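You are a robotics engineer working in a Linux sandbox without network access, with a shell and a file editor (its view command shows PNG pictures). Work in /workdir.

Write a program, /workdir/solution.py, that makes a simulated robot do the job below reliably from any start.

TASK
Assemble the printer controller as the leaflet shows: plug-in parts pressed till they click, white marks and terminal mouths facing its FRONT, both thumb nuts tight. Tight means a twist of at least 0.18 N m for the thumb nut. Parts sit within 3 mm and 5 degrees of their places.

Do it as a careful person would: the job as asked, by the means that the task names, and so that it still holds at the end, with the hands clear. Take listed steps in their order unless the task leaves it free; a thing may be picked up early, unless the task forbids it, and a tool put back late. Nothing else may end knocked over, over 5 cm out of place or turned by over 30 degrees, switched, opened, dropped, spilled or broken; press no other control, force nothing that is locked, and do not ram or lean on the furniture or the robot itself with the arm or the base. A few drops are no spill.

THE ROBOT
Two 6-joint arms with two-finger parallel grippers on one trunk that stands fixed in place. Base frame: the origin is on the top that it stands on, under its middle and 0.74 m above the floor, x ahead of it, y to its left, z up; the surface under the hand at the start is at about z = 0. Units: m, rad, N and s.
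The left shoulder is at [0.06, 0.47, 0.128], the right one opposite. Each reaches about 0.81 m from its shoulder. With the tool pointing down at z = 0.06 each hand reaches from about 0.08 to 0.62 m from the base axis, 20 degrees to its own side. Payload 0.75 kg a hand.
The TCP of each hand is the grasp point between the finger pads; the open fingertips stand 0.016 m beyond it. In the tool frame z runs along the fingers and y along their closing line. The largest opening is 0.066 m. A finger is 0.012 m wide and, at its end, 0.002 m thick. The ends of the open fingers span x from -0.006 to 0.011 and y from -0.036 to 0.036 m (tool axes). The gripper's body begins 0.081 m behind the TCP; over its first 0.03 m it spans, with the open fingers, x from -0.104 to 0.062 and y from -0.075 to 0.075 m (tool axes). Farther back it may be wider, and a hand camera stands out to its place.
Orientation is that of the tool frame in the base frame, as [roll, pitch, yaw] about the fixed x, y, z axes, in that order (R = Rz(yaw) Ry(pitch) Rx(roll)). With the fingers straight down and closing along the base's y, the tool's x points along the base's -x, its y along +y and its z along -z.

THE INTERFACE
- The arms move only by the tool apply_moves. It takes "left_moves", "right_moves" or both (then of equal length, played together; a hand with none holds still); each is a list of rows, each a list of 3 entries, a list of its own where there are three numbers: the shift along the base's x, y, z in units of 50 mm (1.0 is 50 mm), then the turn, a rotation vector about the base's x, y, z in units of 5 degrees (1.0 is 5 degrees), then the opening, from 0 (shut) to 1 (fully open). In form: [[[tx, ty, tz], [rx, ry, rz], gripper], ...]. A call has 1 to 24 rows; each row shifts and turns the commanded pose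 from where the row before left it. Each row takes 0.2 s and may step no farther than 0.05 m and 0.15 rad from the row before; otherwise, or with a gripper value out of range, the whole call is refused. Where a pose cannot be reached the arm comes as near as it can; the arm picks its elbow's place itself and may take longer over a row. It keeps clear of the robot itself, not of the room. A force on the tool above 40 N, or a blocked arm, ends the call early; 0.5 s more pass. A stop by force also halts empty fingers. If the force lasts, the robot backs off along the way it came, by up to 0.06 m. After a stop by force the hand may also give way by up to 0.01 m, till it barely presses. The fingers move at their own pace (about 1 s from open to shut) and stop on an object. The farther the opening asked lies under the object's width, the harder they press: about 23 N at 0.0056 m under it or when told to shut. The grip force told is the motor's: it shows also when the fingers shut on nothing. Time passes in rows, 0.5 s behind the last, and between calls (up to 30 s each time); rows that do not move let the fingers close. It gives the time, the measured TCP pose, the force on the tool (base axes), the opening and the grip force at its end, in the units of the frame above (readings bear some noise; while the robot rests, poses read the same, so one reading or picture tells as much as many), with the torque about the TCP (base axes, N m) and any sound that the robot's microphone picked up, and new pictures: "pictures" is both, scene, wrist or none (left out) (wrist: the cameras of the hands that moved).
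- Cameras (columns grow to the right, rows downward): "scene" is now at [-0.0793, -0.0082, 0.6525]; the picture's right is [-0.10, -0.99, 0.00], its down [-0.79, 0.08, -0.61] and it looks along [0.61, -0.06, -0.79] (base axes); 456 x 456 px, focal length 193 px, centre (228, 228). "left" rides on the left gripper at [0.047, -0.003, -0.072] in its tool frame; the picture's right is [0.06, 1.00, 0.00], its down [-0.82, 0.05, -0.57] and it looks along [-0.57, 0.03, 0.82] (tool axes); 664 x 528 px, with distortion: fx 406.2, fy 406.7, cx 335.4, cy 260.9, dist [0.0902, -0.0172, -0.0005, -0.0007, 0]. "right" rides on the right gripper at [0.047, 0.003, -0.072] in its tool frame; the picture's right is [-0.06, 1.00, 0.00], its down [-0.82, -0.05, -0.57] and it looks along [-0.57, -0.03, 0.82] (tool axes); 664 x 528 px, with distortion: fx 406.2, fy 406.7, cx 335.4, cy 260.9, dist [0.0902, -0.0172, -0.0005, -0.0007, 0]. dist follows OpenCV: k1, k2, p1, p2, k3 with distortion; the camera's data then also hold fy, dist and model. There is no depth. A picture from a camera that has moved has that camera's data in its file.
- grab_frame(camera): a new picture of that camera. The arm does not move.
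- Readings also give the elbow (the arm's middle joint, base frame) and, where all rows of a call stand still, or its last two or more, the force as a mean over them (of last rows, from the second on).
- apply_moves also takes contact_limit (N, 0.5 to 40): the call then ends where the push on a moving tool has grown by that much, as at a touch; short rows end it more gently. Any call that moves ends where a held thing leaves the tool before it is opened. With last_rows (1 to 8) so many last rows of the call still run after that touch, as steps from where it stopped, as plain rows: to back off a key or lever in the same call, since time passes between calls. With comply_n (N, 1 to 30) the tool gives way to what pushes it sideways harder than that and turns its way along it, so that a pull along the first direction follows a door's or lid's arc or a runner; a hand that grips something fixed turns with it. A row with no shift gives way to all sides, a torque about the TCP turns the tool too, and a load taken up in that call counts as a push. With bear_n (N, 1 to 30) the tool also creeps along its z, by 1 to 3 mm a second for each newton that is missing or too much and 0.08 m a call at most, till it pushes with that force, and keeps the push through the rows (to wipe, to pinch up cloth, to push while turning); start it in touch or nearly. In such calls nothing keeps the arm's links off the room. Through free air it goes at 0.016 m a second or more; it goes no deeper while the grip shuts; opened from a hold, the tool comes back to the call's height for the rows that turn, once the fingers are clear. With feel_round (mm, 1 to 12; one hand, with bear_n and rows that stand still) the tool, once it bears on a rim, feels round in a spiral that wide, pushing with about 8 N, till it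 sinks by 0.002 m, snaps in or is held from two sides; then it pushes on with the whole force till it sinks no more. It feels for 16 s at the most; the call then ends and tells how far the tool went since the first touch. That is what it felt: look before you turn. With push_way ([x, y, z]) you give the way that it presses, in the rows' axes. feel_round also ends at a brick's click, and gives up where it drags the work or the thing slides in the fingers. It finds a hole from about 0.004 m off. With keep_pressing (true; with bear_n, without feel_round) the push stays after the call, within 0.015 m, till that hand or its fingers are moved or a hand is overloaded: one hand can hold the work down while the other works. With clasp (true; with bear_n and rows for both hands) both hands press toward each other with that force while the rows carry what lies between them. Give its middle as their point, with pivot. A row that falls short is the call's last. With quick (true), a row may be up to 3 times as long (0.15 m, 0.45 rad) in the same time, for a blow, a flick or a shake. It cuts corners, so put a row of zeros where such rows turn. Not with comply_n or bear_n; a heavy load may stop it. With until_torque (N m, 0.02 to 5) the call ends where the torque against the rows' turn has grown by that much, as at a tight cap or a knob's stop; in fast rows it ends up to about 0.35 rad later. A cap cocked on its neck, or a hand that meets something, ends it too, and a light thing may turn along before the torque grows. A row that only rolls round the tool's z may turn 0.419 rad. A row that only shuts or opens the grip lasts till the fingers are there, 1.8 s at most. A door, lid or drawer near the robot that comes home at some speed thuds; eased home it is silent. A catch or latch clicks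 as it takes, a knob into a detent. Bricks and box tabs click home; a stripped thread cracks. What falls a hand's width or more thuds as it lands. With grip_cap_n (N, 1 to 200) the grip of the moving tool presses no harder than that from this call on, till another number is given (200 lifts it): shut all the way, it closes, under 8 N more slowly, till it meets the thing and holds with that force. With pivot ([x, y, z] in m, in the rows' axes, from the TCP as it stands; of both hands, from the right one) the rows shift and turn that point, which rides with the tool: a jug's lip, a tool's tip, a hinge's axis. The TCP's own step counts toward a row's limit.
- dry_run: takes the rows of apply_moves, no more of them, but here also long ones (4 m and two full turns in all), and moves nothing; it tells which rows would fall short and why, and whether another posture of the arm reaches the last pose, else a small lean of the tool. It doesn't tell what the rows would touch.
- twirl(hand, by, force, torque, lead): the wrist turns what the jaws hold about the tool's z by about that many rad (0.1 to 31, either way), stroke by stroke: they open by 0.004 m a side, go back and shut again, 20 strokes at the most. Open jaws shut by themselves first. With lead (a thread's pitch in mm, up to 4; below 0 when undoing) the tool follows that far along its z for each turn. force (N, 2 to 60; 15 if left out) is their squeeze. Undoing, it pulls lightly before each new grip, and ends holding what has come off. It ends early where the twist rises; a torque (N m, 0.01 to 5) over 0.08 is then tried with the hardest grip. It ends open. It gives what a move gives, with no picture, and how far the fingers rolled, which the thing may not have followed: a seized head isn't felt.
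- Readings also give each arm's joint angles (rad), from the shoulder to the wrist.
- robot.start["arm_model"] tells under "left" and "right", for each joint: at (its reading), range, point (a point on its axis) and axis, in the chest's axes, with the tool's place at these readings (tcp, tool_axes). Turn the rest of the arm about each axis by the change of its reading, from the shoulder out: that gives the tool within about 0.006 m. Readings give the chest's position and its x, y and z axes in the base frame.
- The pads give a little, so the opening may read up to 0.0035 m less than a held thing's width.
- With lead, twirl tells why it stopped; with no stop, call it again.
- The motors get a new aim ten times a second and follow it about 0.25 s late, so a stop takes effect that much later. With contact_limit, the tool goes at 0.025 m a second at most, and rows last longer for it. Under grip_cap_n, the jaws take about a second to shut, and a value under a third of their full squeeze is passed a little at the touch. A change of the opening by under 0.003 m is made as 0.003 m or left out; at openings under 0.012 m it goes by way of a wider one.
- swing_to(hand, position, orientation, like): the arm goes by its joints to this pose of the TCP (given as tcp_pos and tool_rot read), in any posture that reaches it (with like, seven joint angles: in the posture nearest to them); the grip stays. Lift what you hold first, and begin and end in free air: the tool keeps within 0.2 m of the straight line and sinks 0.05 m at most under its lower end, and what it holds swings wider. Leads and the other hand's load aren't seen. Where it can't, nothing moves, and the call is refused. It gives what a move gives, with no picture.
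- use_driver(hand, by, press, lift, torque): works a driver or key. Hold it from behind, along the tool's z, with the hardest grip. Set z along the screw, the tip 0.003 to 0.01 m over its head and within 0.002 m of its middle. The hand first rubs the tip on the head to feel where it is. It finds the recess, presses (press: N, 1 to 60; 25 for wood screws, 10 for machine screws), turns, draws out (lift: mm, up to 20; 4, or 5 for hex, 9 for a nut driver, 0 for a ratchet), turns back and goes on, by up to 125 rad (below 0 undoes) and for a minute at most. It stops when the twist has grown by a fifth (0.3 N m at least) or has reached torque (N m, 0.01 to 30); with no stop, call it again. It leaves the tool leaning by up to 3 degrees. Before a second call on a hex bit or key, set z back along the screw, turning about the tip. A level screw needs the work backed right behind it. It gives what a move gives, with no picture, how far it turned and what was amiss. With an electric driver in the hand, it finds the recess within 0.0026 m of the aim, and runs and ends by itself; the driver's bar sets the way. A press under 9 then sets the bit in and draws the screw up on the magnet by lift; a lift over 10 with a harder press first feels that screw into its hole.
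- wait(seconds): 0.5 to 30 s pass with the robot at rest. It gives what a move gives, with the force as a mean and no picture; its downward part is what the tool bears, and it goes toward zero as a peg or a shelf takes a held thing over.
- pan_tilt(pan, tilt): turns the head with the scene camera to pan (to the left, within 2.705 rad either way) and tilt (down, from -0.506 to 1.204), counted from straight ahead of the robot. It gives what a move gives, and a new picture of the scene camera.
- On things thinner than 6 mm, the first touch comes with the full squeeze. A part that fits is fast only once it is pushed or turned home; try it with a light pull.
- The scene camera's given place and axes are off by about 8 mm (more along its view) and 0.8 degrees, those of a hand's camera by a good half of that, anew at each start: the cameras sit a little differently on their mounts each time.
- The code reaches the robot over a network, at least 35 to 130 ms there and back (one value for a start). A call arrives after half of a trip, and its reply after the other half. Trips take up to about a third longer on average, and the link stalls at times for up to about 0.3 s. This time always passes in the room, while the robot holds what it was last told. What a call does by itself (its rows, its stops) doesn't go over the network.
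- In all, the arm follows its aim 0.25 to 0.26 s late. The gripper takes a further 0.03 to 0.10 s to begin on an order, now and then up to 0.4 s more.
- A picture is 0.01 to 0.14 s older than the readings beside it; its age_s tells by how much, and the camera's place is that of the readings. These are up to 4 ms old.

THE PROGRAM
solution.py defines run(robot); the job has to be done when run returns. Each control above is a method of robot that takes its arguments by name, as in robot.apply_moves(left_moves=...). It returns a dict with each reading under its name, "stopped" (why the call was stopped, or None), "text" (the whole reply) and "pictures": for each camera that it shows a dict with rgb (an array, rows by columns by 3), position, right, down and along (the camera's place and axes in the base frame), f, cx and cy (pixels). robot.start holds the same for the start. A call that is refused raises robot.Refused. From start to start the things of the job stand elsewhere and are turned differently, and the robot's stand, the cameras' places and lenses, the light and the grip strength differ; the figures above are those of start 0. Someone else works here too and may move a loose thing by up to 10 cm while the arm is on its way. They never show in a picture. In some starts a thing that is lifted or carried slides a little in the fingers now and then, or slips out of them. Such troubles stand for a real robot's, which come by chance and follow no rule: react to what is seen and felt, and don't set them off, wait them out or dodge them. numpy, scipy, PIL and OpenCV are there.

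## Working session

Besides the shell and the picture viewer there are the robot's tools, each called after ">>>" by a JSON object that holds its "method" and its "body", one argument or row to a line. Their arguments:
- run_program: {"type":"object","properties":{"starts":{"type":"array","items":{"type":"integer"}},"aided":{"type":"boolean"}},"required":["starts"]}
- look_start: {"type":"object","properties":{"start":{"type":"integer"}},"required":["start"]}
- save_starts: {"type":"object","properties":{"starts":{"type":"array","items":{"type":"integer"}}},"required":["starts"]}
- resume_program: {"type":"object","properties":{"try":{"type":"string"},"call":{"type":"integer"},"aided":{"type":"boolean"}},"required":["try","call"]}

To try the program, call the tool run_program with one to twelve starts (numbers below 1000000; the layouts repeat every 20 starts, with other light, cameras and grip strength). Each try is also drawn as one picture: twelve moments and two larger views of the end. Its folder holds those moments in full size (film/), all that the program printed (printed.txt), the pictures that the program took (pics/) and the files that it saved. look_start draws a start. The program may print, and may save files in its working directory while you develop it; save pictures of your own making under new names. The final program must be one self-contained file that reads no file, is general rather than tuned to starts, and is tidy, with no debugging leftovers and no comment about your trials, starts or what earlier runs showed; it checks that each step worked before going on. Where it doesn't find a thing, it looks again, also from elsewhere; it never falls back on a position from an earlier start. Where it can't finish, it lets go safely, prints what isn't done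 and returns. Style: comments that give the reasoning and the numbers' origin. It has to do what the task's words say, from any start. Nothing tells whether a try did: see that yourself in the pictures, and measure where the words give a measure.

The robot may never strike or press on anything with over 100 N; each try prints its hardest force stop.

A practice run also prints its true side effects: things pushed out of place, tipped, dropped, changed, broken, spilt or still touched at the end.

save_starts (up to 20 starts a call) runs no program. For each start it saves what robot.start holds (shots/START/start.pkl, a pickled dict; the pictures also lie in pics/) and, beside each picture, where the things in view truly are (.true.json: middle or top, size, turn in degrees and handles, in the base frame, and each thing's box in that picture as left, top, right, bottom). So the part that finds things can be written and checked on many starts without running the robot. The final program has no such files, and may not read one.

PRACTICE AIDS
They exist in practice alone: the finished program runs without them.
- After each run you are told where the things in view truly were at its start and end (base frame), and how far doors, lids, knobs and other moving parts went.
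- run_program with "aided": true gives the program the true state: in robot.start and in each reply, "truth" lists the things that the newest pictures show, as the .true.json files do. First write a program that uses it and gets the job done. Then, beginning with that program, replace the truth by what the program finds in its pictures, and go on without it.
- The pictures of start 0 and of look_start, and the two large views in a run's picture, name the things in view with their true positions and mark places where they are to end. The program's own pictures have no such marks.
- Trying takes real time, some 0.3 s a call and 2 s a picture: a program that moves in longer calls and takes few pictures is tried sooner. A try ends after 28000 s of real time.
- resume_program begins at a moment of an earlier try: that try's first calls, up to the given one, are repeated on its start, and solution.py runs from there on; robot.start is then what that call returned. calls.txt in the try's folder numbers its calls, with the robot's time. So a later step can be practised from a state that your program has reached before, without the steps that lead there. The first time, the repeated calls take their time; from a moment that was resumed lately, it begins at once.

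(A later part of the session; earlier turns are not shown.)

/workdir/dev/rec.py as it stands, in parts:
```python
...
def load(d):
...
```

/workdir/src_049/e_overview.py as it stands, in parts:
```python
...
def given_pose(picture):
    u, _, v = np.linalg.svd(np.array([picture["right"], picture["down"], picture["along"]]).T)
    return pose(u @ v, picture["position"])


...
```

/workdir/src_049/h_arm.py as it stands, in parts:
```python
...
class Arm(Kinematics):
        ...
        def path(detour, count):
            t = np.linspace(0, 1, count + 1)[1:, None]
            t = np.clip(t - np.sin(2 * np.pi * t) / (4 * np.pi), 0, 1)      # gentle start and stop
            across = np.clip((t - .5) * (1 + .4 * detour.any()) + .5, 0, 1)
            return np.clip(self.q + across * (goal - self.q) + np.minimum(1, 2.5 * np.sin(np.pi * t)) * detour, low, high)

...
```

```bash
cd /workdir; sed -n 46,54p src/c_models.py; sed -n 60,112p src/i_parts.py; sed -n 255,560p src/m_job.py
```

```text
         + [wall for socket in TERMINAL_SOCKETS for wall in walls(*socket, 19.2, 13.1, 1.8, 0, 7.5, GREEN)]
         + [rod(*stud, 7.3, 0, .05, GREY) for stud in STUDS] + [rod(x, -44, 7, 0, 9, DARK) for x in (-84, 84)]
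         + fins(-3.1, 9, 4.3, 1.8, 17.8, 0, 4.6, 22, GREY))
HEAT_SINK_TOP = np.array([0, -3.1, 22]) * MM
BRIDGE = ([block(0, 0, 192, 44, 0, 4, RED), block(0, 0, 40, 40, 4, 16, DARK), rod(0, 0, 13.5, 4, 16.05, GREY)]
          + [rod(x, 0, 7.5, 0, 4.05, GREY) for x, _ in STUDS])
LANDMARKS = {"kit": Solid(KIT, 2.5), "chassis": Solid(CHASSIS, 2.5), "board": Solid(BOARD, 2), "bridge": Solid(BRIDGE, 1.5)}

# The small parts have their origin in the middle of their lower end.
            foot = cv2.convexHull(np.float32(corners[corners[:, 2] < .2, :2]))
            tipping = np.arctan2(cv2.pointPolygonTest(foot, (0, 0), True), middle[2])
            known = any(angle(rest[2, :3], (other @ self.turns)[:, 2, :3]).min() < 10 * DEG for other, _ in rests)
            if tipping > 9 * DEG and not known and (self.round or abs(down[:2]).min() < .01):
                rests.append((rest, tipping))
        return rests

    def releases(self, rest, tipping):
        """Poses to let the part go in so that it comes to this rest, each with its tilt."""
        tilts = [(axis, sign * tilt * DEG) for axis in (X, Y) for sign in (-1, 1) for tilt in (14, 28) if (tilt + 10) * DEG < tipping]
        return [(self.on_floor(about(axis, tilt) @ rest[:3, :3]), abs(tilt)) for axis, tilt in [(X, 0)] + tilts]

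    def apart(self, A, B):
        """The angle between two poses, as far as it makes a difference."""
        same = B @ self.alike
        if self.round:
            return angle(A[:3, 2], same[:, :3, 2]).min()
        return norm(rotvec(same[:, :3, :3] @ A[:3, :3].T)).min()


DRIVER = Kind("motor driver", DRIVER_SHAPE, 5, (BLUE, PURPLE), [(0, 1.4, 15), (0, 0, 7)])
MODULE = Kind("network module", MODULE_SHAPE, 1, (BLUE,), [(0, 1.8, 13), (0, 0, 7)])
BLUE_FUSE = Kind("blue fuse", fuse_shape(BLUE), 1, (BLUE,), [(0, 0, 13)], (np.eye(4), HALF_TURN))
RED_FUSE = Kind("red fuse", fuse_shape(RED), 1, (RED,), [(0, 0, 13)], (np.eye(4), HALF_TURN))
TERMINAL = Kind("terminal block", TERMINAL_SHAPE, 4, (GREEN,), [(0, 0, 15), (0, 0, 9), (0, 0, 4)])
PILLAR = Kind("pillar", PILLAR_SHAPE, 2, (WHITE,), [(0, 0, 26), (0, 0, 17)], (np.eye(4), pose(about(X, np.pi), .034 * Z)), True)
NUT = Kind("thumb nut", NUT_SHAPE, 2, (DARK,), [(0, 0, 10)], round_=True, solid=Solid(NUT_SHAPE, .7, rough=.55 * MM))    # it is fluted
MAIN_BOARD = Kind("main board", BOARD, 1, (), [(0, -3.1, 14)], solid=LANDMARKS["board"])
FAN_BRIDGE = Kind("fan bridge", BRIDGE, 1, (), [(0, 0, 12)], solid=LANDMARKS["bridge"])
FUSES = [BLUE_FUSE, RED_FUSE]
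PLUGS = [DRIVER, MODULE, TERMINAL] + FUSES
KINDS = [DRIVER, MODULE] + FUSES + [TERMINAL, PILLAR, NUT]
HIGHEST_FLOOR = .066    # that a part can fall on: the mounted bridge


class Part:
    """A loose part as it was last seen. lead tells how far behind the best pose turned otherwise was."""

    def __init__(self, kind, T, merit=0., agreed=0., resting=False):
        self.kind, self.T, self.merit, self.agreed, self.resting, self.lead = kind, T, merit, agreed, resting, 1.

    @property
    def middle(self):
        return app(self.T, self.kind.middle)

    @property
    def worth(self):
        """Its merit as a share of what a flawless match would have."""
        _, materials, area = self.kind.looks
        return self.merit / np.mean(Evidence.FOR[materials].sum(1) * area)

    @property
    def convincing(self):
        return place @ turn

    def enter(self, seat, aside):
        """Lower the part into its socket or onto its stud, aiming this far aside; whether it went in."""
        move = self.move
        arm, move.end = move.arm, shifted(self.line_up(seat), aside)
        tool = shifted(move.end, (seat.entry + .002) * Z) @ inv(move.held)
        arm.settle(tool, app(move.held @ inv(move.end), move.foot), side=.4 * MM, tries=10)
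        self.note("hover")  #dev
        self.offered = True
        arm.slide_to(shifted(tool, -.006 * Z), .002)
        self.note("lowered")  #dev
        if seat.kind is NUT:
            arm.slide_to(shifted(tool, -.009 * Z), .002)
            arm.push(2)
            self.note("borne")  #dev
            return move.offset[2] < seat.entry - 3 * MM
        # On the rim it would stay at the entry, but for the hand's give of about 0.1 mm a newton.
        inside = seat.entry - (1.7 * MM if seat.kind in PLUGS else 3.5 * MM)
        if move.offset[2] > inside - MM or seat.kind in FUSES:
            arm.bear(5, rows=6)
            self.note("borne")  #dev
            move.rests_at(seat.entry)
        # A fuse shows too little between the fingers for its height alone to be trusted.
        if (move.offset[2] > inside or seat.kind in FUSES) and not arm.snaps and seat.kind is not MAIN_BOARD:
            touch = move.offset[2]
            caught = arm.bear(5, feel_round=2.5)
            self.note("borne")  #dev
            if seat.kind in PLUGS and (caught or move.offset[2] < touch - .8 * MM):
                move.rests_at(CATCH)
            # Beside its socket a plug sinks, too, but by the whole height of the rim.
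            if seat.kind in PLUGS and not arm.snaps and move.offset[2] < touch - 6.2 * MM:
                return False
        if seat.kind in PLUGS:
            return arm.snaps or -1.5 * MM < move.offset[2] < inside and norm(move.offset[:2]) < 5.5 * MM
        if move.offset[2] < inside and seat.kind in LARGE:      # with only one hole on its stud it has turned in the fingers
            self.see_held()
            if angle((arm.tool @ move.held)[:3, 2], Z) > 4 * DEG:
                return False
        return move.offset[2] < inside and norm(move.offset[:2]) < 4.5 * MM
#dev
    def note(self, what):  #dev
        move = self.move; C = pose(self.places["chassis"][:3, :3], move.end[:3, 3])  #dev
        trace("state", what=what, T=inv(C) @ move.arm.tool @ move.held @ inv(move.end) @ C, text=move.arm.reply["text"], stopped=move.arm.reply["stopped"])  #dev

    def turned_about_foot(self, turn):
        return nudge(self.move.arm.tool, np.r_[0, 0, 0, turn], self.move.foot + self.move.offset)

    def press(self):
        """Press a plug till it snaps home; at most 25 N are needed, and the robot stops at 40 N.

        One that is cocked jams, so it is rocked in small steps to take it through the upright.
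        """
        move = self.move
        arm = move.arm
        if arm.snaps or angle(arm.tool[:3, 2], -Z) > PRESSING_LEAN + 3 * DEG:
            return
        self.presses += 1
        arm.bear(28, rows=12)
        self.note("pressed")  #dev
        upright = arm.tool[:3, :3]
        for lean in (0, 3, 6, 9, 0, -3, -6, -9, 0):
            if not arm.snaps and -2 * CATCH < move.offset[2] < CATCH + MM and norm(move.offset[:2]) < 8 * MM:
                step = lean * DEG + rotvec(upright @ arm.tool[:3, :3].T) @ upright[:, 1]
                arm.bear(27, rows=5 if lean else 10, to=self.turned_about_foot(step * upright[:, 1]))
                self.note("rocked")  #dev
        arm.bear(2)

    def insert(self, seat):
        move = self.move
        arm, kind = move.arm, move.kind
        # Feeling for the studs would tip the board. It is offered to each side instead, by the play of its holes.
        for aside in 1.3 * MM * np.array([0 * X, Y, -Y, X, -X]) if kind is MAIN_BOARD else np.zeros((3, 3)):
            if self.enter(seat, aside):
                move.docked = True
                if kind in PLUGS:
                    self.press()
                if kind not in PLUGS or arm.snaps or move.offset[2] < CATCH + 2 * MM:
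                    break
            move.docked = False
            arm.relax()
            arm.withdraw(self.room())
        else:
            raise Trouble(f"the {kind.name} does not go in")
        if kind is NUT:
            self.screw_down()
        elif kind not in PLUGS:
            if move.offset[2] > 8 * MM:
                # The board has still to pass the chassis's rim, 2.5 mm above its seat.
                over = shifted(move.end, 4.5 * MM * Z) @ inv(move.held)
                arm.relax()
                arm.slide_to(over, .004)
                arm.settle(over, move.held[:3, 3], side=.5 * MM, tries=4)
                self.note("over")  #dev
            arm.bear(4, rows=6)
            self.note("down")  #dev

    def stays_on_nut(self, since):
        """Fingers that slip round a nut soon wander off it."""
        arm = self.move.arm
        return arm.width > self.move.width - 3.5 * MM and norm((arm.tool - since)[:2, 3]) < 4 * MM

    def tighten(self):
        """Go on in small steps and read the twist after each, as with a torque wrench; whether it was reached."""
        arm = self.move.arm
        start, twists = arm.tool, []
        while len(twists) < 14 and arm.q[5] < STROKE + .15 and self.stays_on_nut(start):
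            arm.roll(.04)
            twists.append(arm.twist)
            trace("twist", twist=arm.twist, q=arm.q[5], lag=arm.slack[5], width=arm.width, off=(arm.tool - start)[:3, 3])  #dev
            # Single readings scatter by 0.03 N m.
            if len(twists) > 2 and np.mean(twists[-3:]) > TWIST:
                return True
        return False

    def over_nut(self, axis, height):
        """The tool upright on this axis and turned as it now is, with the fingers' ends this high above the bridge."""
        tool = self.move.arm.tool
        return pose(turn_onto(tool[:3, 2], -Z) @ tool[:3, :3], axis + (TIP[2] + height) * Z)

    def keep_in_reach(self, axis):
        """The chassis creeps while a nut is turned. Lest it leave the arm's reach, draw it nearer; returns the nut's axis."""
        arm = self.move.arm
        out, before, slack = (axis - SHOULDER[arm.side]) * [1, 1, 0], arm.tool, arm.slack
        if norm(out) < NUT_REACH:
            return axis
        # The arm gives by about 15 mm before the chassis slides.
        arm.send(arm.line_to(shifted(before, (NUT_REACH - norm(out) - .02) * unit(out)), .003) + slack, 1)
        self.note("drawn")  #dev
        arm.send([arm.q + slack], 1)
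        self.note("eased")  #dev
        return axis + (arm.tool - before)[:3, 3] * [1, 1, 0]

    def screw_down(self):
        """Turn the nut, stroke by stroke, till it bears the twist. It takes about six turns.

        The last joint alone does it, nearly a turn a stroke: the robot's own twirl lets the soft arm wander off the nut.
        """
        move = self.move
        arm, axis, turned = move.arm, move.end[:3, 3].copy(), 0
        for _ in range(14):
            axis = self.keep_in_reach(axis)
            if turned < 2 * np.pi:      # till the thread has surely taken
                arm.push(2)
            grips = [arm.tool]
            while arm.q[5] < STROKE - .1:
                before = arm.q[5]
                snug = arm.roll(min(STROKE - before, .7), .14, until_torque=.16)
                turned += arm.q[5] - before
                if not self.stays_on_nut(grips[-1]):
                    break
                grips.append(arm.tool)
                if snug:
                    self.tight = self.tighten()
                    if self.tight:
                        return
                    break
            # The soft arm yields to the shut fingers, so each grip tells where the nut lies along its closing line.
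            across = np.array(grips)[:, :2, 1]
            misses = np.sum(across * (np.array(grips)[:, :2, 3] - axis[:2]), 1)
            axis[:2] += np.linalg.solve(across.T @ across + .5 * np.eye(2), across.T @ misses)
            trace("stroke", turned=turned, axis=axis - move.end[:3, 3], grips=len(grips), misses=misses)  #dev
            arm.set_opening(move.width + .02)
            arm.hang_free()
            arm.settle(self.over_nut(axis, .012), side=2.5 * MM, up=4 * MM)
            if app(arm.tool, TIP)[2] < axis[2] + 4 * MM:
                raise Trouble("the fingers do not come clear of the fan bridge")
            arm.roll(-STROKE - arm.q[5])
            arm.hang_free()
            # The fingers' ends go level with the knob's lower part.
            arm.settle(self.over_nut(axis, .007) @ pose(p=-NUT_AXIS), up=2 * MM, tries=6)
            arm.set_opening(0)
            self.note("regripped")  #dev
            if not move.fits_fingers:
                raise Trouble("the fingers missed the thumb nut")

    # ---- checking

    def sight_in_seat(self, seat):
        """The part that is in the seat or stands in its mouth, and the seat's pose as the same pictures have it."""
        kind, nominal = seat.kind, self.place_of(seat)
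        self.parts = [part for part in self.parts if norm(part.middle - app(nominal, kind.middle)) > .012]
        leans = pose(rot(grid(*[np.arange(-2, 3) * 7 * DEG] * 2, [0])))
        tries = [shifted(lean, CATCH * .7 * Z) for lean in leans[::1 if kind in FUSES else 12]] if kind in PLUGS else []
        tries += [pose(p=lift * Z) for lift in (0, CATCH, seat.entry)]
        if kind in LARGE:
            tries += [inv(nominal) @ self.places[LARGE[kind]]] + askew(seat.entry)
        if kind in (DRIVER, MODULE) and not self.snapped:       # back to front, a keyed plug stops short
            tries += [T @ HALF_TURN for T in tries]
        shots = []
        for _ in range(2):
            shots = self.close_shots(app(nominal, kind.middle), 2, .2 if kind in LARGE else .14, shots,
                                     [(kind.pieces, shifted(nominal, CATCH * Z))])
            clear = [copy.copy(shot) for shot in shots]
            for shot in clear:
                shot.hide(kind.pieces, inv(shot.T) @ nominal, 5)
            place = self.sight_seat(seat, clear)
            fit = max((Fit(kind.solid, shots, place @ T, (6, 4, 3, 2), (.001, .001, .002, .07, .07, .04), place[:3, 3]) for T in tries),
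                      key=lambda fit: fit.merit)
            part = Part(kind, fit.T, agreed=fit.agreed)
            if kind is TERMINAL and not self.snapped and mouths_ahead(fit.T, shots) < 0:
                part.T = fit.T @ HALF_TURN
            # An empty socket of the part's colour also fits its edges, but lacks the colour above the rim.
            colour = np.mean([e.merit(kind, fit.T[None, :3, :3], part.middle[None]) for e in self.evidence(shots)]) if kind in PLUGS else 0
            trace("result", T=inv(place) @ part.T, agreed=fit.agreed, off=app(inv(place), part.middle) - kind.middle, colour=colour)  #dev
            if fit.agreed > .47 * self.strict and colour > -5:
                return part, place
            if colour < -20:
                break
        # What the hand has heard or felt there makes up for a poor fit.
        felt = self.snapped if kind in PLUGS else self.tight
        return part if felt and fit.agreed > .3 and colour > -5 else None, place

    def check(self, seat):
        """Look at the seat. If its part is home, note that; if it only stands there, return it to be taken again."""
        kind, (part, place) = seat.kind, self.sight_in_seat(seat)
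        if part is None:
            self.offered, self.absent = False, None
            raise Trouble(f"the {kind.name} is not in its seat")
        off, lean = app(inv(place), part.middle) - kind.middle, kind.apart(part.T, place)
        # The pictures are good to about 2 mm in height and 5 degrees; a plug's snap is the surer sign.
        if kind in PLUGS:
            home = self.snapped and off[2] < CATCH and lean < 12 * DEG or self.presses > 3 and off[2] < MM and lean < 4 * DEG
        else:
            home = off[2] < 2 * MM and lean < 4 * DEG and (kind is not NUT or self.tight)
        if not home or norm(off[:2]) > 2.5 * MM:
            if kind in LARGE:
                self.leave(kind, part.T)
            else:
                self.parts.append(part)
            return part
        T = inv(place) @ flat(*part.T[:2, 3], place[2, 3], yaw_of(part.T)) if kind in LARGE else np.eye(4)
        self.mounted.append((kind, inv(self.places["chassis"]) @ self.place_of(seat) @ T))
        self.places.pop(LARGE.get(kind), None)
        self.absent = None
        self.done.append(seat)

    # ---- the steps

    def stands_in(self, part, seat):
        place = self.place_of(seat)
        off = app(inv(place), part.middle) - part.kind.middle
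        return norm(off[:2]) < 4 * MM and off[2] < seat.entry - .5 * MM and part.kind.apart(part.T, place) < 25 * DEG

    def advance(self, seat, part, doubt):
        """Make one move of this part toward its seat."""
        kind = seat.kind
        self.focus, started = (kind, part.middle), kind in PLUGS + [NUT] and self.stands_in(part, seat)
        move = plan_move(list(self.arms.values()), self.room([part, LARGE.get(kind)]), part, self.place_of(seat),
                         [] if started else self.spots(), doubt)
        if move is None:
            raise Trouble(f"there is no way to take the {kind.name}")
        trace("move", name=kind.name, cost=move.cost, side=move.arm.side, start=move.start, end=move.end, grasp=move.grasp, final=move.final, gap=move.gap, width=move.width, tilt=part.tilt)  #dev
        arm = move.arm
        self.offered = move.docked = started
        if not started:
            self.left.snaps = self.right.snaps = 0
        if kind is NUT and move.final:
            self.park(arm)      # it is to roll without a wobble
        if kind is MAIN_BOARD:
            # It will hide the chassis, so the empty hand looks first, from the very posture in which it will bring it.
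            self.make_way_for(arm)
            arm.travel(self.room(), arm.joints_for(shifted(move.end, (seat.entry + .004) * Z) @ move.grasp), 8)
            self.sight_seat(seat, [arm.look()])
        self.grip(part, move)
        if not started:
            lying = arm.tool
            arm.slide_to(shifted(lying, .02 * Z), .005)
            # Friction takes up to 16 mm of that. Pulling on would lift the chassis.
            if arm.tool[2, 3] < lying[2, 3] + 2.5 * MM and self.on_board(part):
                move.docked = True
                raise Trouble(f"the {kind.name} is caught")
            arm.withdraw(self.room())
            self.see_held()
            if not move.final:
                return self.set_down(move.end)
            self.insert(seat)
        elif kind is NUT:
            self.screw_down()
        else:
            arm.slide_to(self.turned_about_foot(rotvec(turn_onto((arm.tool @ move.held)[:3, 2], Z))), .002)
            self.note("righted")  #dev
            self.press()
        self.leave_seat()
        if kind is NUT:     # the twist may have turned the chassis a little
            self.find_again("chassis")

    def leave_seat(self):
        move, self.used = self.move, True
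        if move.kind in LARGE:
            self.leave(move.kind, move.arm.tool @ move.held)
        self.focus = move.kind, app(move.arm.tool @ move.held, move.kind.middle)
        self.let_go(move, RELEASE_GAP)
        move.arm.withdraw(Room([(move.kind.pieces, shifted(move.end, CATCH * Z))], self.room()))

    def get_clear(self):
        """Take the hands up, with what they hold unless it has gone or is in its seat."""
        move = self.move
        if move and move.docked:
            self.leave_seat()
        elif move and move.arm.width < min(move.width - 4 * MM, 2 * MM) + MM:
            move.arm.load, self.move = np.zeros((0, 3)), None
            self.leave(move.kind, flat(*(move.arm.tool @ move.held)[:2, 3], move.start[2, 3], yaw_of(move.arm.tool @ move.held)))
        for arm in self.arms.values():
            try:
                arm.withdraw(self.room())
```

```bash
cd /workdir/dev; cat > w2.py <<'EOF'
"w2.py prefix: tiles of the last close picture of each try"
import glob,os,sys,json,cv2,numpy as np
ims=[]
for d in sorted(glob.glob('/workdir/runs/%s_*'%sys.argv[1])):
    fs=sorted([f for f in glob.glob(d+'/pics/*.png') if 'scene' not in f],key=lambda f:int(os.path.basename(f).split('_')[0]))
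    print(os.path.basename(d),[os.path.basename(f)[:-4] for f in fs[-5:]])
    f=fs[int(sys.argv[2])]
    im=cv2.resize(cv2.imread(f),None,fx=.7,fy=.7,interpolation=cv2.INTER_AREA); cv2.putText(im,d[-3:]+' '+os.path.basename(f)[:-4],(3,14),0,.5,(0,255,255),1); ims.append(im)
while len(ims)%4: ims.append(np.zeros_like(ims[0]))
cv2.imwrite('/tmp/a.png',np.vstack([np.hstack(ims[i:i+4]) for i in range(0,len(ims),4)]))
EOF
python w2.py 049 -1; sed -n 560,760p ../src/m_job.py
```

```text
049_start500 ['2390_right', '2541_right', '2543_right', '2545_right', '2547_right']
049_start503 ['1716_right', '1854_right', '1856_right', '1858_right', '1860_right']
049_start506 ['1594_right', '1735_right', '1737_right', '1739_right', '1741_right']
049_start508 ['1678_right', '1817_right', '1819_right', '1821_right', '1823_right']
049_start509 ['1605_right', '1757_right', '1759_right', '1761_right', '1763_right']
049_start510 ['1547_right', '1678_right', '1680_right', '1683_right', '1685_right']
049_start512 ['1393_right', '1545_right', '1547_right', '1549_right', '1551_right']
049_start513 ['1471_left', '1605_left', '1607_left', '1609_left', '1611_left']
049_start516 ['1554_right', '1683_right', '1685_right', '1687_right', '1689_right']
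049_start519 ['1677_right', '1850_right', '1852_right', '1854_right', '1856_right']
                arm.withdraw(self.room())
            except Trouble as trouble:
                if len(arm.load) and not isinstance(trouble, Balked):
                    move.docked = True      # it is caught on something, and is let go next time
                raise

    def level_board(self):
        """A plug that jams in its socket's mouth takes the board up with it. If that sticks on the studs, push it down."""
        board = self.mounted[0][1]
        level, pieces = self.places["chassis"] @ board, sum((moved(kind.pieces, inv(board) @ T) for kind, T in self.mounted), [])
        shots, solid = self.close_shots(level[:3, 3], 2, .26, unlisted=[(pieces, shifted(level, .04 * Z))]), Solid(pieces, 2)
        # It may also have risen at the front, turning about its rear edge.
        tries = [nudge(T, np.r_[0, 0, 0, tilt * X], .062 * Y) for T in [np.eye(4)] + askew(SEATS[0].entry) for tilt in (0, -10 * DEG)]
        fit = max((Fit(solid, shots, level @ T, (12, 8, 5, 3, 2), (.005, .05)) for T in tries), key=lambda fit: fit.merit)
        trace("level", tilt=angle(fit.T[:3, 2], Z) / DEG, agreed=fit.agreed)  #dev
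        if fit.agreed < .5 or angle(fit.T[:3, 2], Z) < 3 * DEG:
            return
        arm, room = shots[0].arm, Room([(pieces, fit.T)], self.room())
        yaw, lean = grid(np.arange(12) * 30 * DEG, np.array([0, 15, 30]) * DEG).T
        tools = pose(about(Z, yaw) @ about(Y, lean) @ DOWN, app(fit.T, HEAT_SINK_TOP) + .008 * Z) @ pose(p=-TIP)
        cost = hand_cost(room, tools, np.zeros(len(tools))) + reach_cost(arm, tools)
        if np.isfinite(cost.min()):
            arm.set_opening(0)
            arm.travel(room, arm.joints_for(tools[cost.argmin()]))
            arm.bear(8, rows=20)
            arm.relax()
            arm.withdraw(room)

    def put_away(self):
        self.offered = self.used
        self.make_way_for(self.move.arm)
        self.move.compare(self.move.arm.look())
        self.set_down(self.somewhere(), False)

    def recover(self):
        """After a mishap: get clear, empty the hand, and look again at all that may have changed."""
        self.get_clear()
        if SEATS[0] in self.done and all(kind is not FAN_BRIDGE for kind, _ in self.mounted):
            self.level_board()
        self.find_again("chassis")
        if self.move:
            self.put_away()
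        elif self.focus and self.focus[0] not in LARGE and not self.offered:
            self.handled.append((self.focus[1], -.5))
            self.look_round(self.focus[1])

    def fill(self, seat):
        self.offered = self.used = self.tight = troubled = False
        self.presses, self.setbacks, self.handled, self.focus = 0, 0, [], None
        begun = self.clock
        for attempt in range(30):
            if self.clock > begun + PATIENCE:
                break
            try:
                if troubled:
                    self.recover()
                    troubled = False
                part = self.check(seat) if self.offered else None
                if seat in self.done:
                    return
                # Three moves are the most that a part usually needs; after them, other ways get a chance.
                self.advance(seat, part or self.choose(seat.kind), .3 * max(attempt % 10 - 2, 0))
            except self.mishaps as trouble:
                print(f"{seat.kind.name}: {trouble}")
                trace("trouble", text=str(trouble) if isinstance(trouble, Trouble) else __import__("traceback").format_exc()[-700:])  #dev
                troubled, self.setbacks = True, self.setbacks + 1
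        raise Hopeless(f"the {seat.kind.name} could not be seated")

    def prepare(self):
        for _ in range(3):
            try:
                self.look_over()
                shots = self.calibrate()
                self.find_again("chassis")
                self.racks = dict(self.places)
                return self.survey(*self.USUAL, shots=[shot for shot in shots if shot.arm is self.right])
            except self.mishaps as trouble:
                print(f"looking round: {trouble}")
                self.setbacks += 1
                trace("trouble", text=str(trouble))  #dev
        raise Hopeless("the kit could not be made out")

    def finish(self):
        """Leave the hands empty and clear."""
        for _ in range(3):
            try:
                self.get_clear()
                if self.move:
                    self.put_away()
                for arm in self.arms.values():
                    self.park(arm)
                return
            except self.mishaps as trouble:
                print(f"clearing the hands: {trouble}")


def run(robot):
    job = Job(robot)
    try:
        job.prepare()
        for seat in SEATS:
            job.fill(seat)
    except Hopeless as reason:
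        print(f"Given up: {reason}.")
    finally:
        if job.leaflet is not None:
            job.finish()
        missing = [seat.kind.name for seat in SEATS if seat not in job.done]
        print("Not done: " + ", ".join(missing) if missing else "The controller is assembled.")
```

View /tmp/a.png

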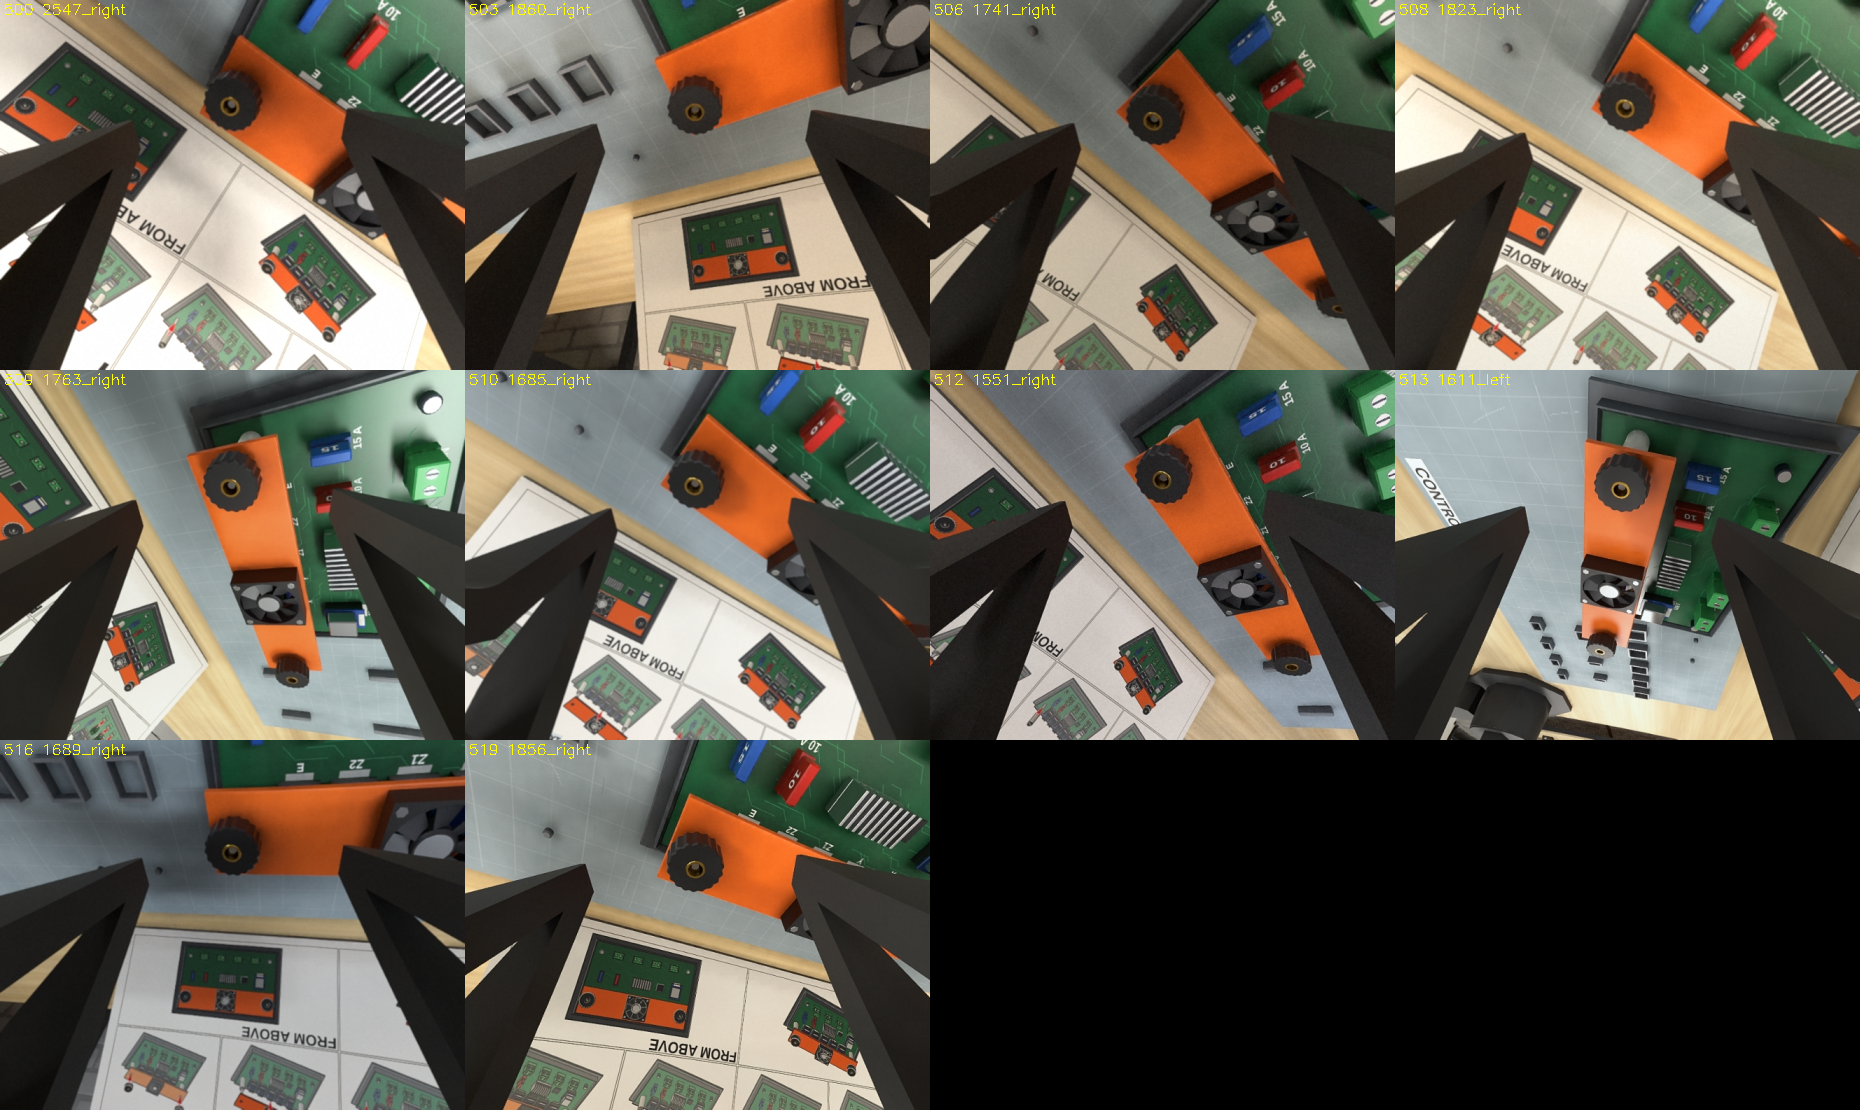

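```bash
cd /workdir/dev; cat > w3.py <<'EOF'
"w3.py: for each try the picture that shows the filled board best before the bridge is on"
import glob,os,sys,json,cv2,numpy as np
C={'500':(.403,-.026,-85),'503':(.345,.007,-89),'506':(.346,.003,-91),'508':(.344,.052,-89),'509':(.345,.002,-91),'510':(.345,.003,-92),'512':(.295,.005,-90),'513':(.358,-.009,79),'516':(.343,.002,-91),'519':(.354,.005,-91)}
ims=[]
for k,(x,y,a) in C.items():
    d='/workdir/runs/049_start'+k
    fs=sorted([f for f in glob.glob(d+'/pics/*.png') if 'scene' not in f],key=lambda f:int(os.path.basename(f).split('_')[0]))
    fs=fs[len(fs)//2:]
    a=np.radians(a); ex=np.array([np.cos(a),np.sin(a),0]); ey=np.array([-np.sin(a),np.cos(a),0])
    P=np.array([np.array([x,y,.04])+u*ex+v*ey for u in np.linspace(-.07,.07,5) for v in (-.044,0,.04,.041)])
    best=[]
    for f in fs[::-1]:
        j=json.load(open(f[:-4]+'.json')); j=j.get('camera',j) if isinstance(j.get('camera'),dict) else j
        R=np.array([j['right'],j['down'],j['along']]); q=(P-j['position'])@R.T
        uv=q[:,:2]/q[:,2:]*406+[335,261]
        ok=(q[:,2]>.05)&(uv[:,0]>15)&(uv[:,0]<650)&(uv[:,1]>15)&((uv[:,1]<180)|(abs(uv[:,0]-335)<150)&(uv[:,1]<510))
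        if ok.mean()<.6: continue
        im=cv2.imread(f); h=cv2.cvtColor(im,cv2.COLOR_BGR2HSV)
        orange=((h[...,0]>4)&(h[...,0]<14)&(h[...,1]>180)&(h[...,2]>100)).mean()
        if orange>.012 and not best: continue
        best.append((ok.mean()-q[:,2].mean()*.5,f))
        if len(best)>=8: break
    f=max(best)[1]; print(k,os.path.basename(f),[os.path.basename(b[1]).split('_')[0] for b in best])
    im=cv2.imread(f); cv2.putText(im,k+' '+os.path.basename(f)[:-4],(3,14),0,.5,(0,255,255),1); ims.append(im[:430])
while len(ims)%3: ims.append(np.zeros_like(ims[0]))
cv2.imwrite('/tmp/a.png',np.vstack([np.hstack(ims[i:i+3]) for i in range(0,len(ims),3)]))
EOF
cat ../runs/049_start513/pics/997_right.json | tr -d ' \n' | cut -c1-500; echo; python w3.py; grep -n "^CATCH\|^TWIST" ../src/*.py; cat fin.py | head -30
```

```text
{"position":[0.1599,-0.1536,0.1561],"right":[0.0321,0.9944,-0.1005],"down":[0.9993,-0.0339,-0.0161],"along":[-0.0194,-0.0999,-0.9948],"f":406.2,"cx":335.4,"cy":260.9,"fy":406.7,"dist":[0.0902,-0.0172,-0.0005,-0.0007,0],"model":"radial","age_s":0.028}

500 2132_right.png ['2158', '2156', '2154', '2152', '2143', '2141', '2139', '2132']
503 1422_left.png ['1664', '1626', '1624', '1622', '1484', '1481', '1454', '1422']
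506 1276_left.png ['1336', '1313', '1311', '1299', '1296', '1293', '1276', '1268']
508 1352_right.png ['1404', '1395', '1352', '1348', '1346', '1316', '1298', '1254']
509 1761_right.png ['1761', '1759', '1757', '1584', '1567', '1565', '1472', '1468']
510 1308_left.png ['1343', '1334', '1310', '1308', '1301', '1293', '1289', '1285']
512 1355_left.png ['1547', '1545', '1361', '1359', '1357', '1355', '1227', '1222']
513 1096_right.png ['1123', '1096', '1059', '1053', '1029', '933', '911', '877']
516 1476_left.png ['1514', '1479', '1476', '1337', '1331', '1309', '1301', '1274']
519 1380_right.png ['1475', '1452', '1449', '1427', '1422', '1380', '1376', '1358']
../src/m_job.py:23:CATCH = 3 * MM      # a plug sinks freely into its socket till it is this far from home
../src/m_job.py:24:TWIST = .25         # N m as read: the 0.18 asked for, 0.04 of the joint's friction and some to spare
"fin.py run-prefix: last truth of all things near the chassis, in its frame"
from lib import *
for run in sys.argv[1:]:
  for d in sorted(glob.glob('/workdir/runs/'+run+'*')):
    L=load(d); ch=None; seen={}
    for r in L:
        for u in r.get('truth',[]):
            if 'chassis' in u['name']: ch=u
        for u in r.get('truth',[]):
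            if ch is None: continue
            C=flat(*ch['centre'][:2],.025,ch['yaw']*DEG); p=app(inv(C),np.array(u['centre']))/MM
            for k,s in enumerate(SEATS):
                if s.kind.name.split()[-1] in u['name'].replace('bridge pillar','pillar') and norm(p[:2]-s.on_board[:2,3]/MM)<6 and abs(u['foot_top_z'][0]/MM-25-s.on_board[2,3]/MM)<8:
                    seen[k]='%d:%+.0f/t%d'%(k,u['foot_top_z'][0]/MM-25-s.on_board[2,3]/MM,u['tilt'])+('' if s.kind.round else '/y%d'%((u['yaw']-ch['yaw']+90)%180-90))
    print(d[14:],' '.join(seen[k] for k in sorted(seen)))
```

View /tmp/a.png

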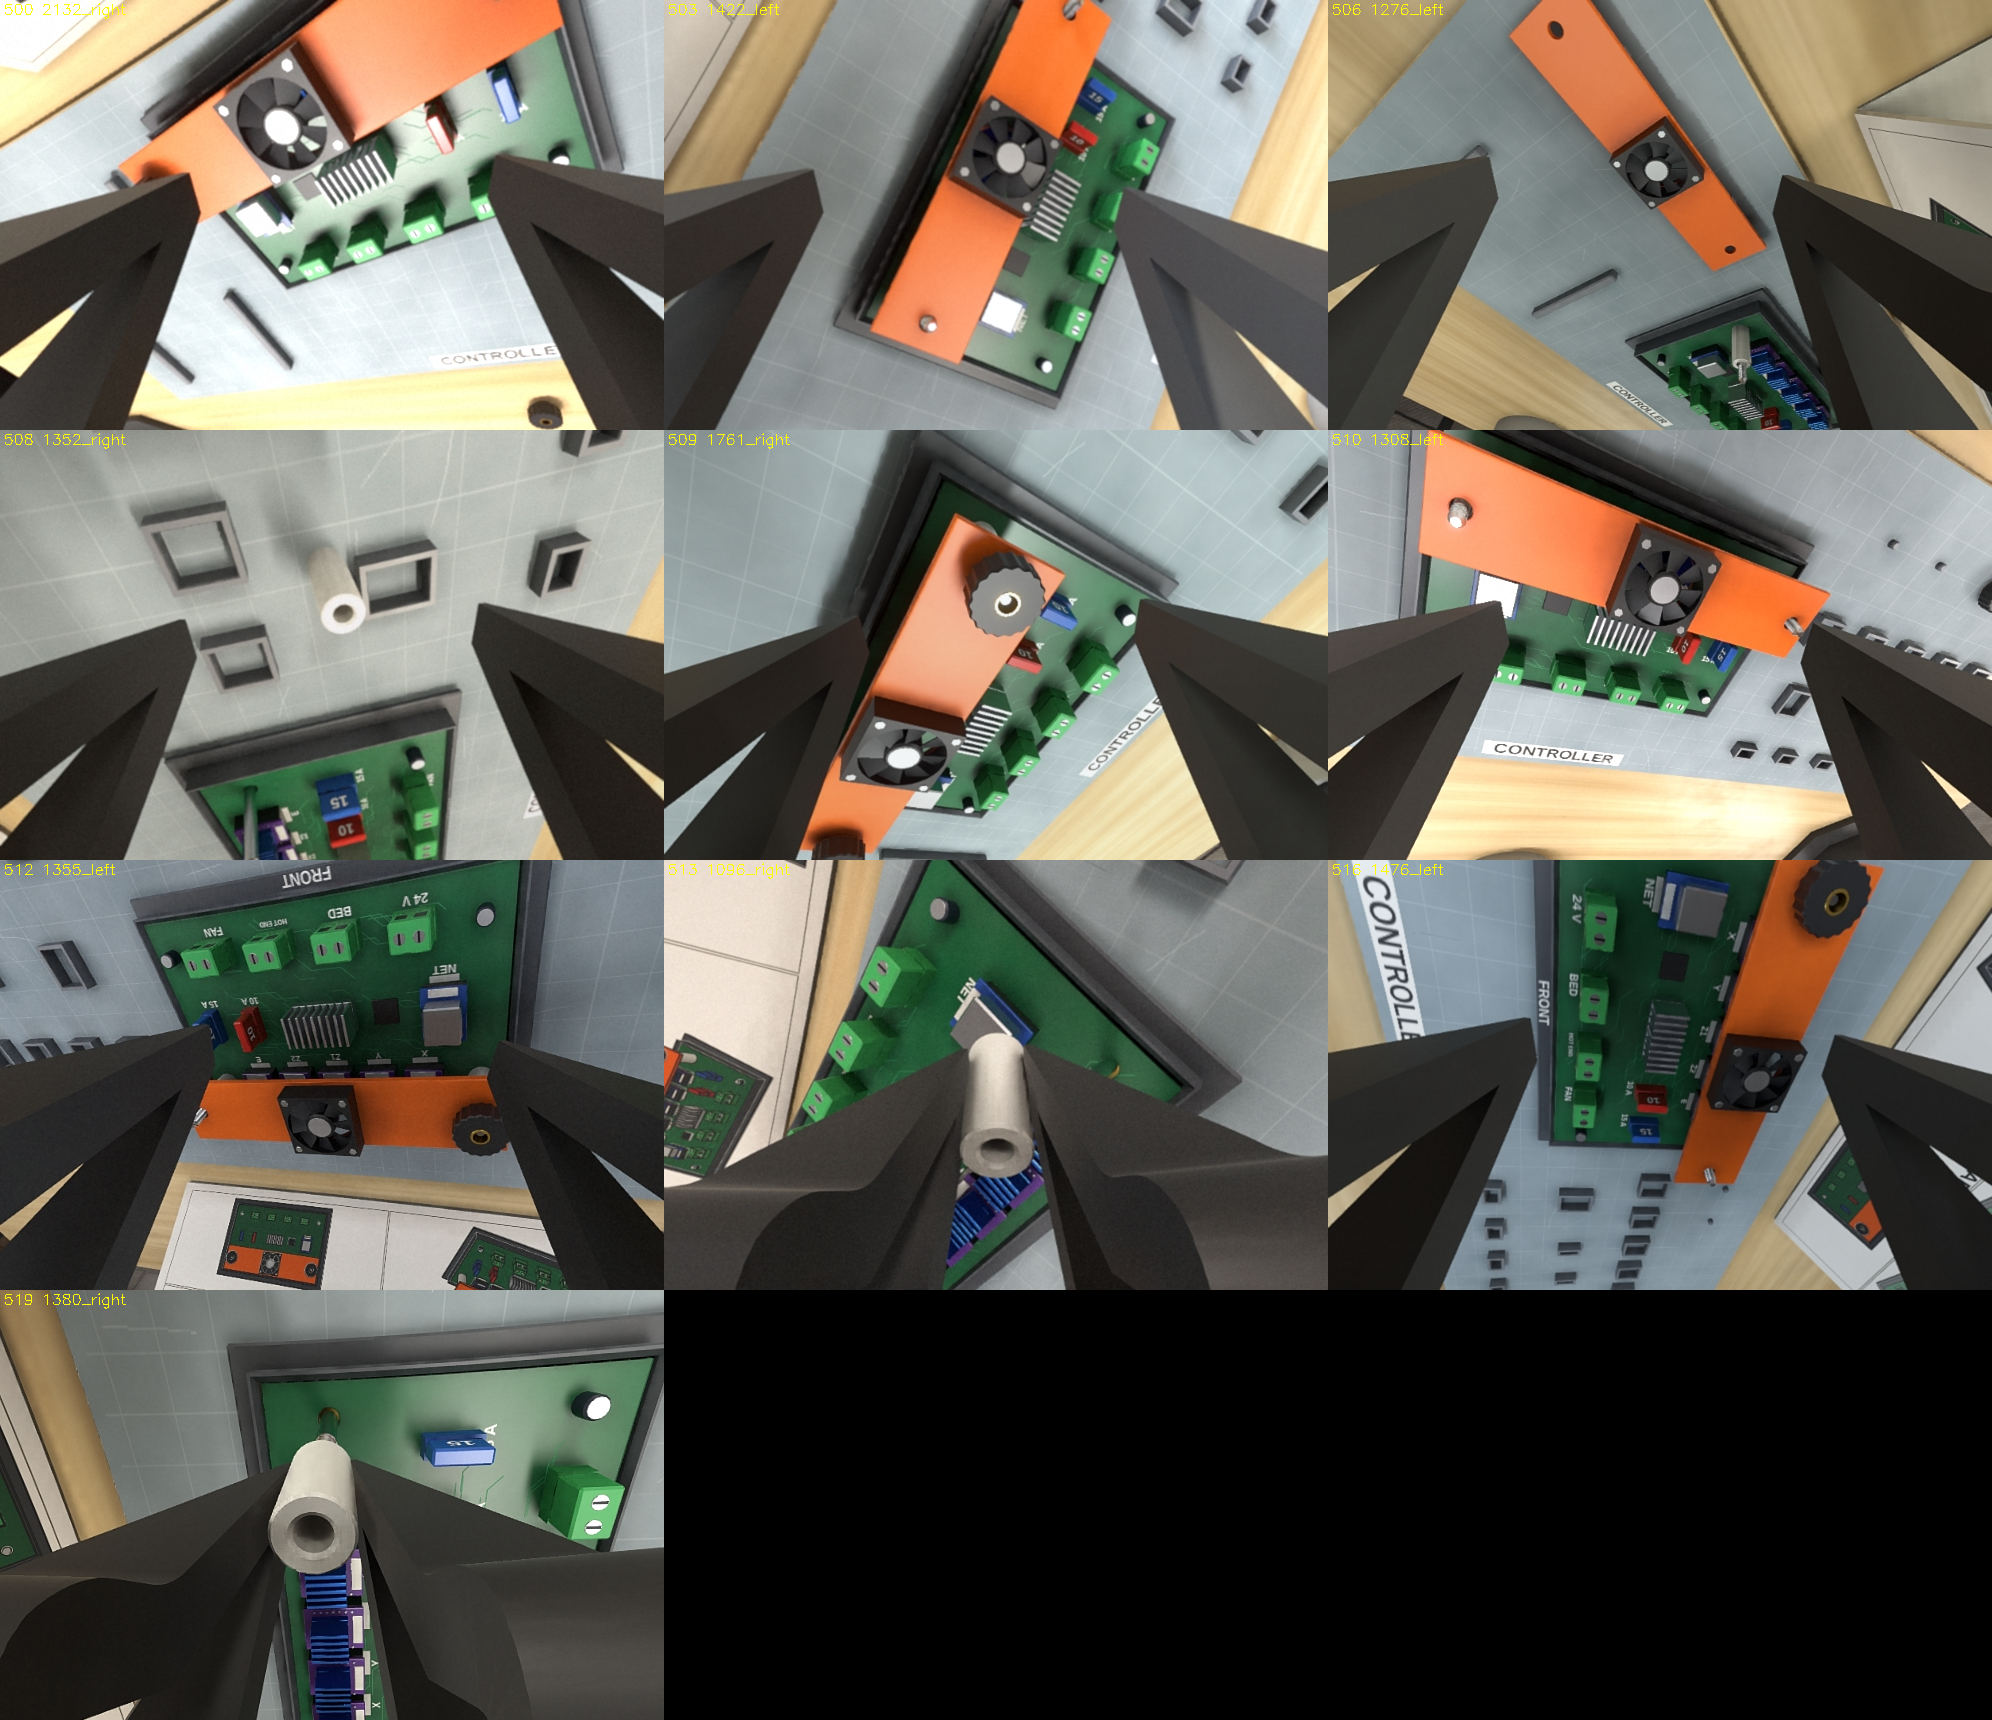

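```bash
cd /workdir/dev; cat > w3.py <<'EOF'
"w3.py: for each try the picture that shows the row of drivers best"
import glob,os,sys,json,cv2,numpy as np
C={'500':(.403,-.026,-85),'503':(.347,.003,-89),'506':(.346,.001,-91),'508':(.344,.051,-89),'509':(.345,.001,-91),'510':(.345,.001,-91),'512':(.295,.002,-90),'513':(.358,-.009,79),'516':(.343,.001,-91),'519':(.355,.005,-91)}
ims=[]
for k,(x,y,a) in C.items():
    d='/workdir/runs/049_start'+k
    fs=sorted([f for f in glob.glob(d+'/pics/*.png') if 'scene' not in f],key=lambda f:int(os.path.basename(f).split('_')[0]))
    fs=fs[len(fs)//4:]
    a=np.radians(a); ex=np.array([np.cos(a),np.sin(a),0]); ey=np.array([-np.sin(a),np.cos(a),0])
    P=np.array([np.array([x,y,.046])+u*ex+.041*ey for u in np.linspace(-.054,.054,5)])
    best=[]
    for n,f in enumerate(fs):
        j=json.load(open(f[:-4]+'.json'))
        R=np.array([j['right'],j['down'],j['along']]); q=(P-j['position'])@R.T
        uv=q[:,:2]/q[:,2:]*406+[335,261]
        ok=(q[:,2]>.05)&(uv[:,0]>35)&(uv[:,0]<630)&(uv[:,1]>35)&(uv[:,1]<490)
        if not ok.all(): continue
        im=cv2.imread(f); h=cv2.cvtColor(im,cv2.COLOR_BGR2HSV)
        m=((h[...,0]>105)&(h[...,0]<145)&(h[...,1]>120)&(h[...,2]>30))
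        s=min(m[int(v)-30:int(v)+30,int(u)-30:int(u)+30].mean() for u,v in uv)
        best.append((min(s,.22)+n/len(fs)*.1,f,uv.mean(0)))
    _,f,c=max(best,key=lambda b:b[0]); print(k,os.path.basename(f))
    u,v=int(np.clip(c[0]-200,0,264)),int(np.clip(c[1]-190,0,148))
    im=cv2.imread(f)[v:v+380,u:u+400].copy(); cv2.putText(im,k+' '+os.path.basename(f)[:-4],(3,14),0,.5,(0,255,255),1); ims.append(im)
while len(ims)%4: ims.append(np.zeros_like(ims[0]))
cv2.imwrite('/tmp/a.png',np.vstack([np.hstack(ims[i:i+4]) for i in range(0,len(ims),4)]))
EOF
python w3.py
```

```text
500 1404_left.png
503 1370_left.png
506 1226_left.png
508 1398_right.png
509 1293_right.png
510 1212_left.png
512 1016_right.png
513 1439_right.png
516 1223_right.png
519 1401_right.png
```

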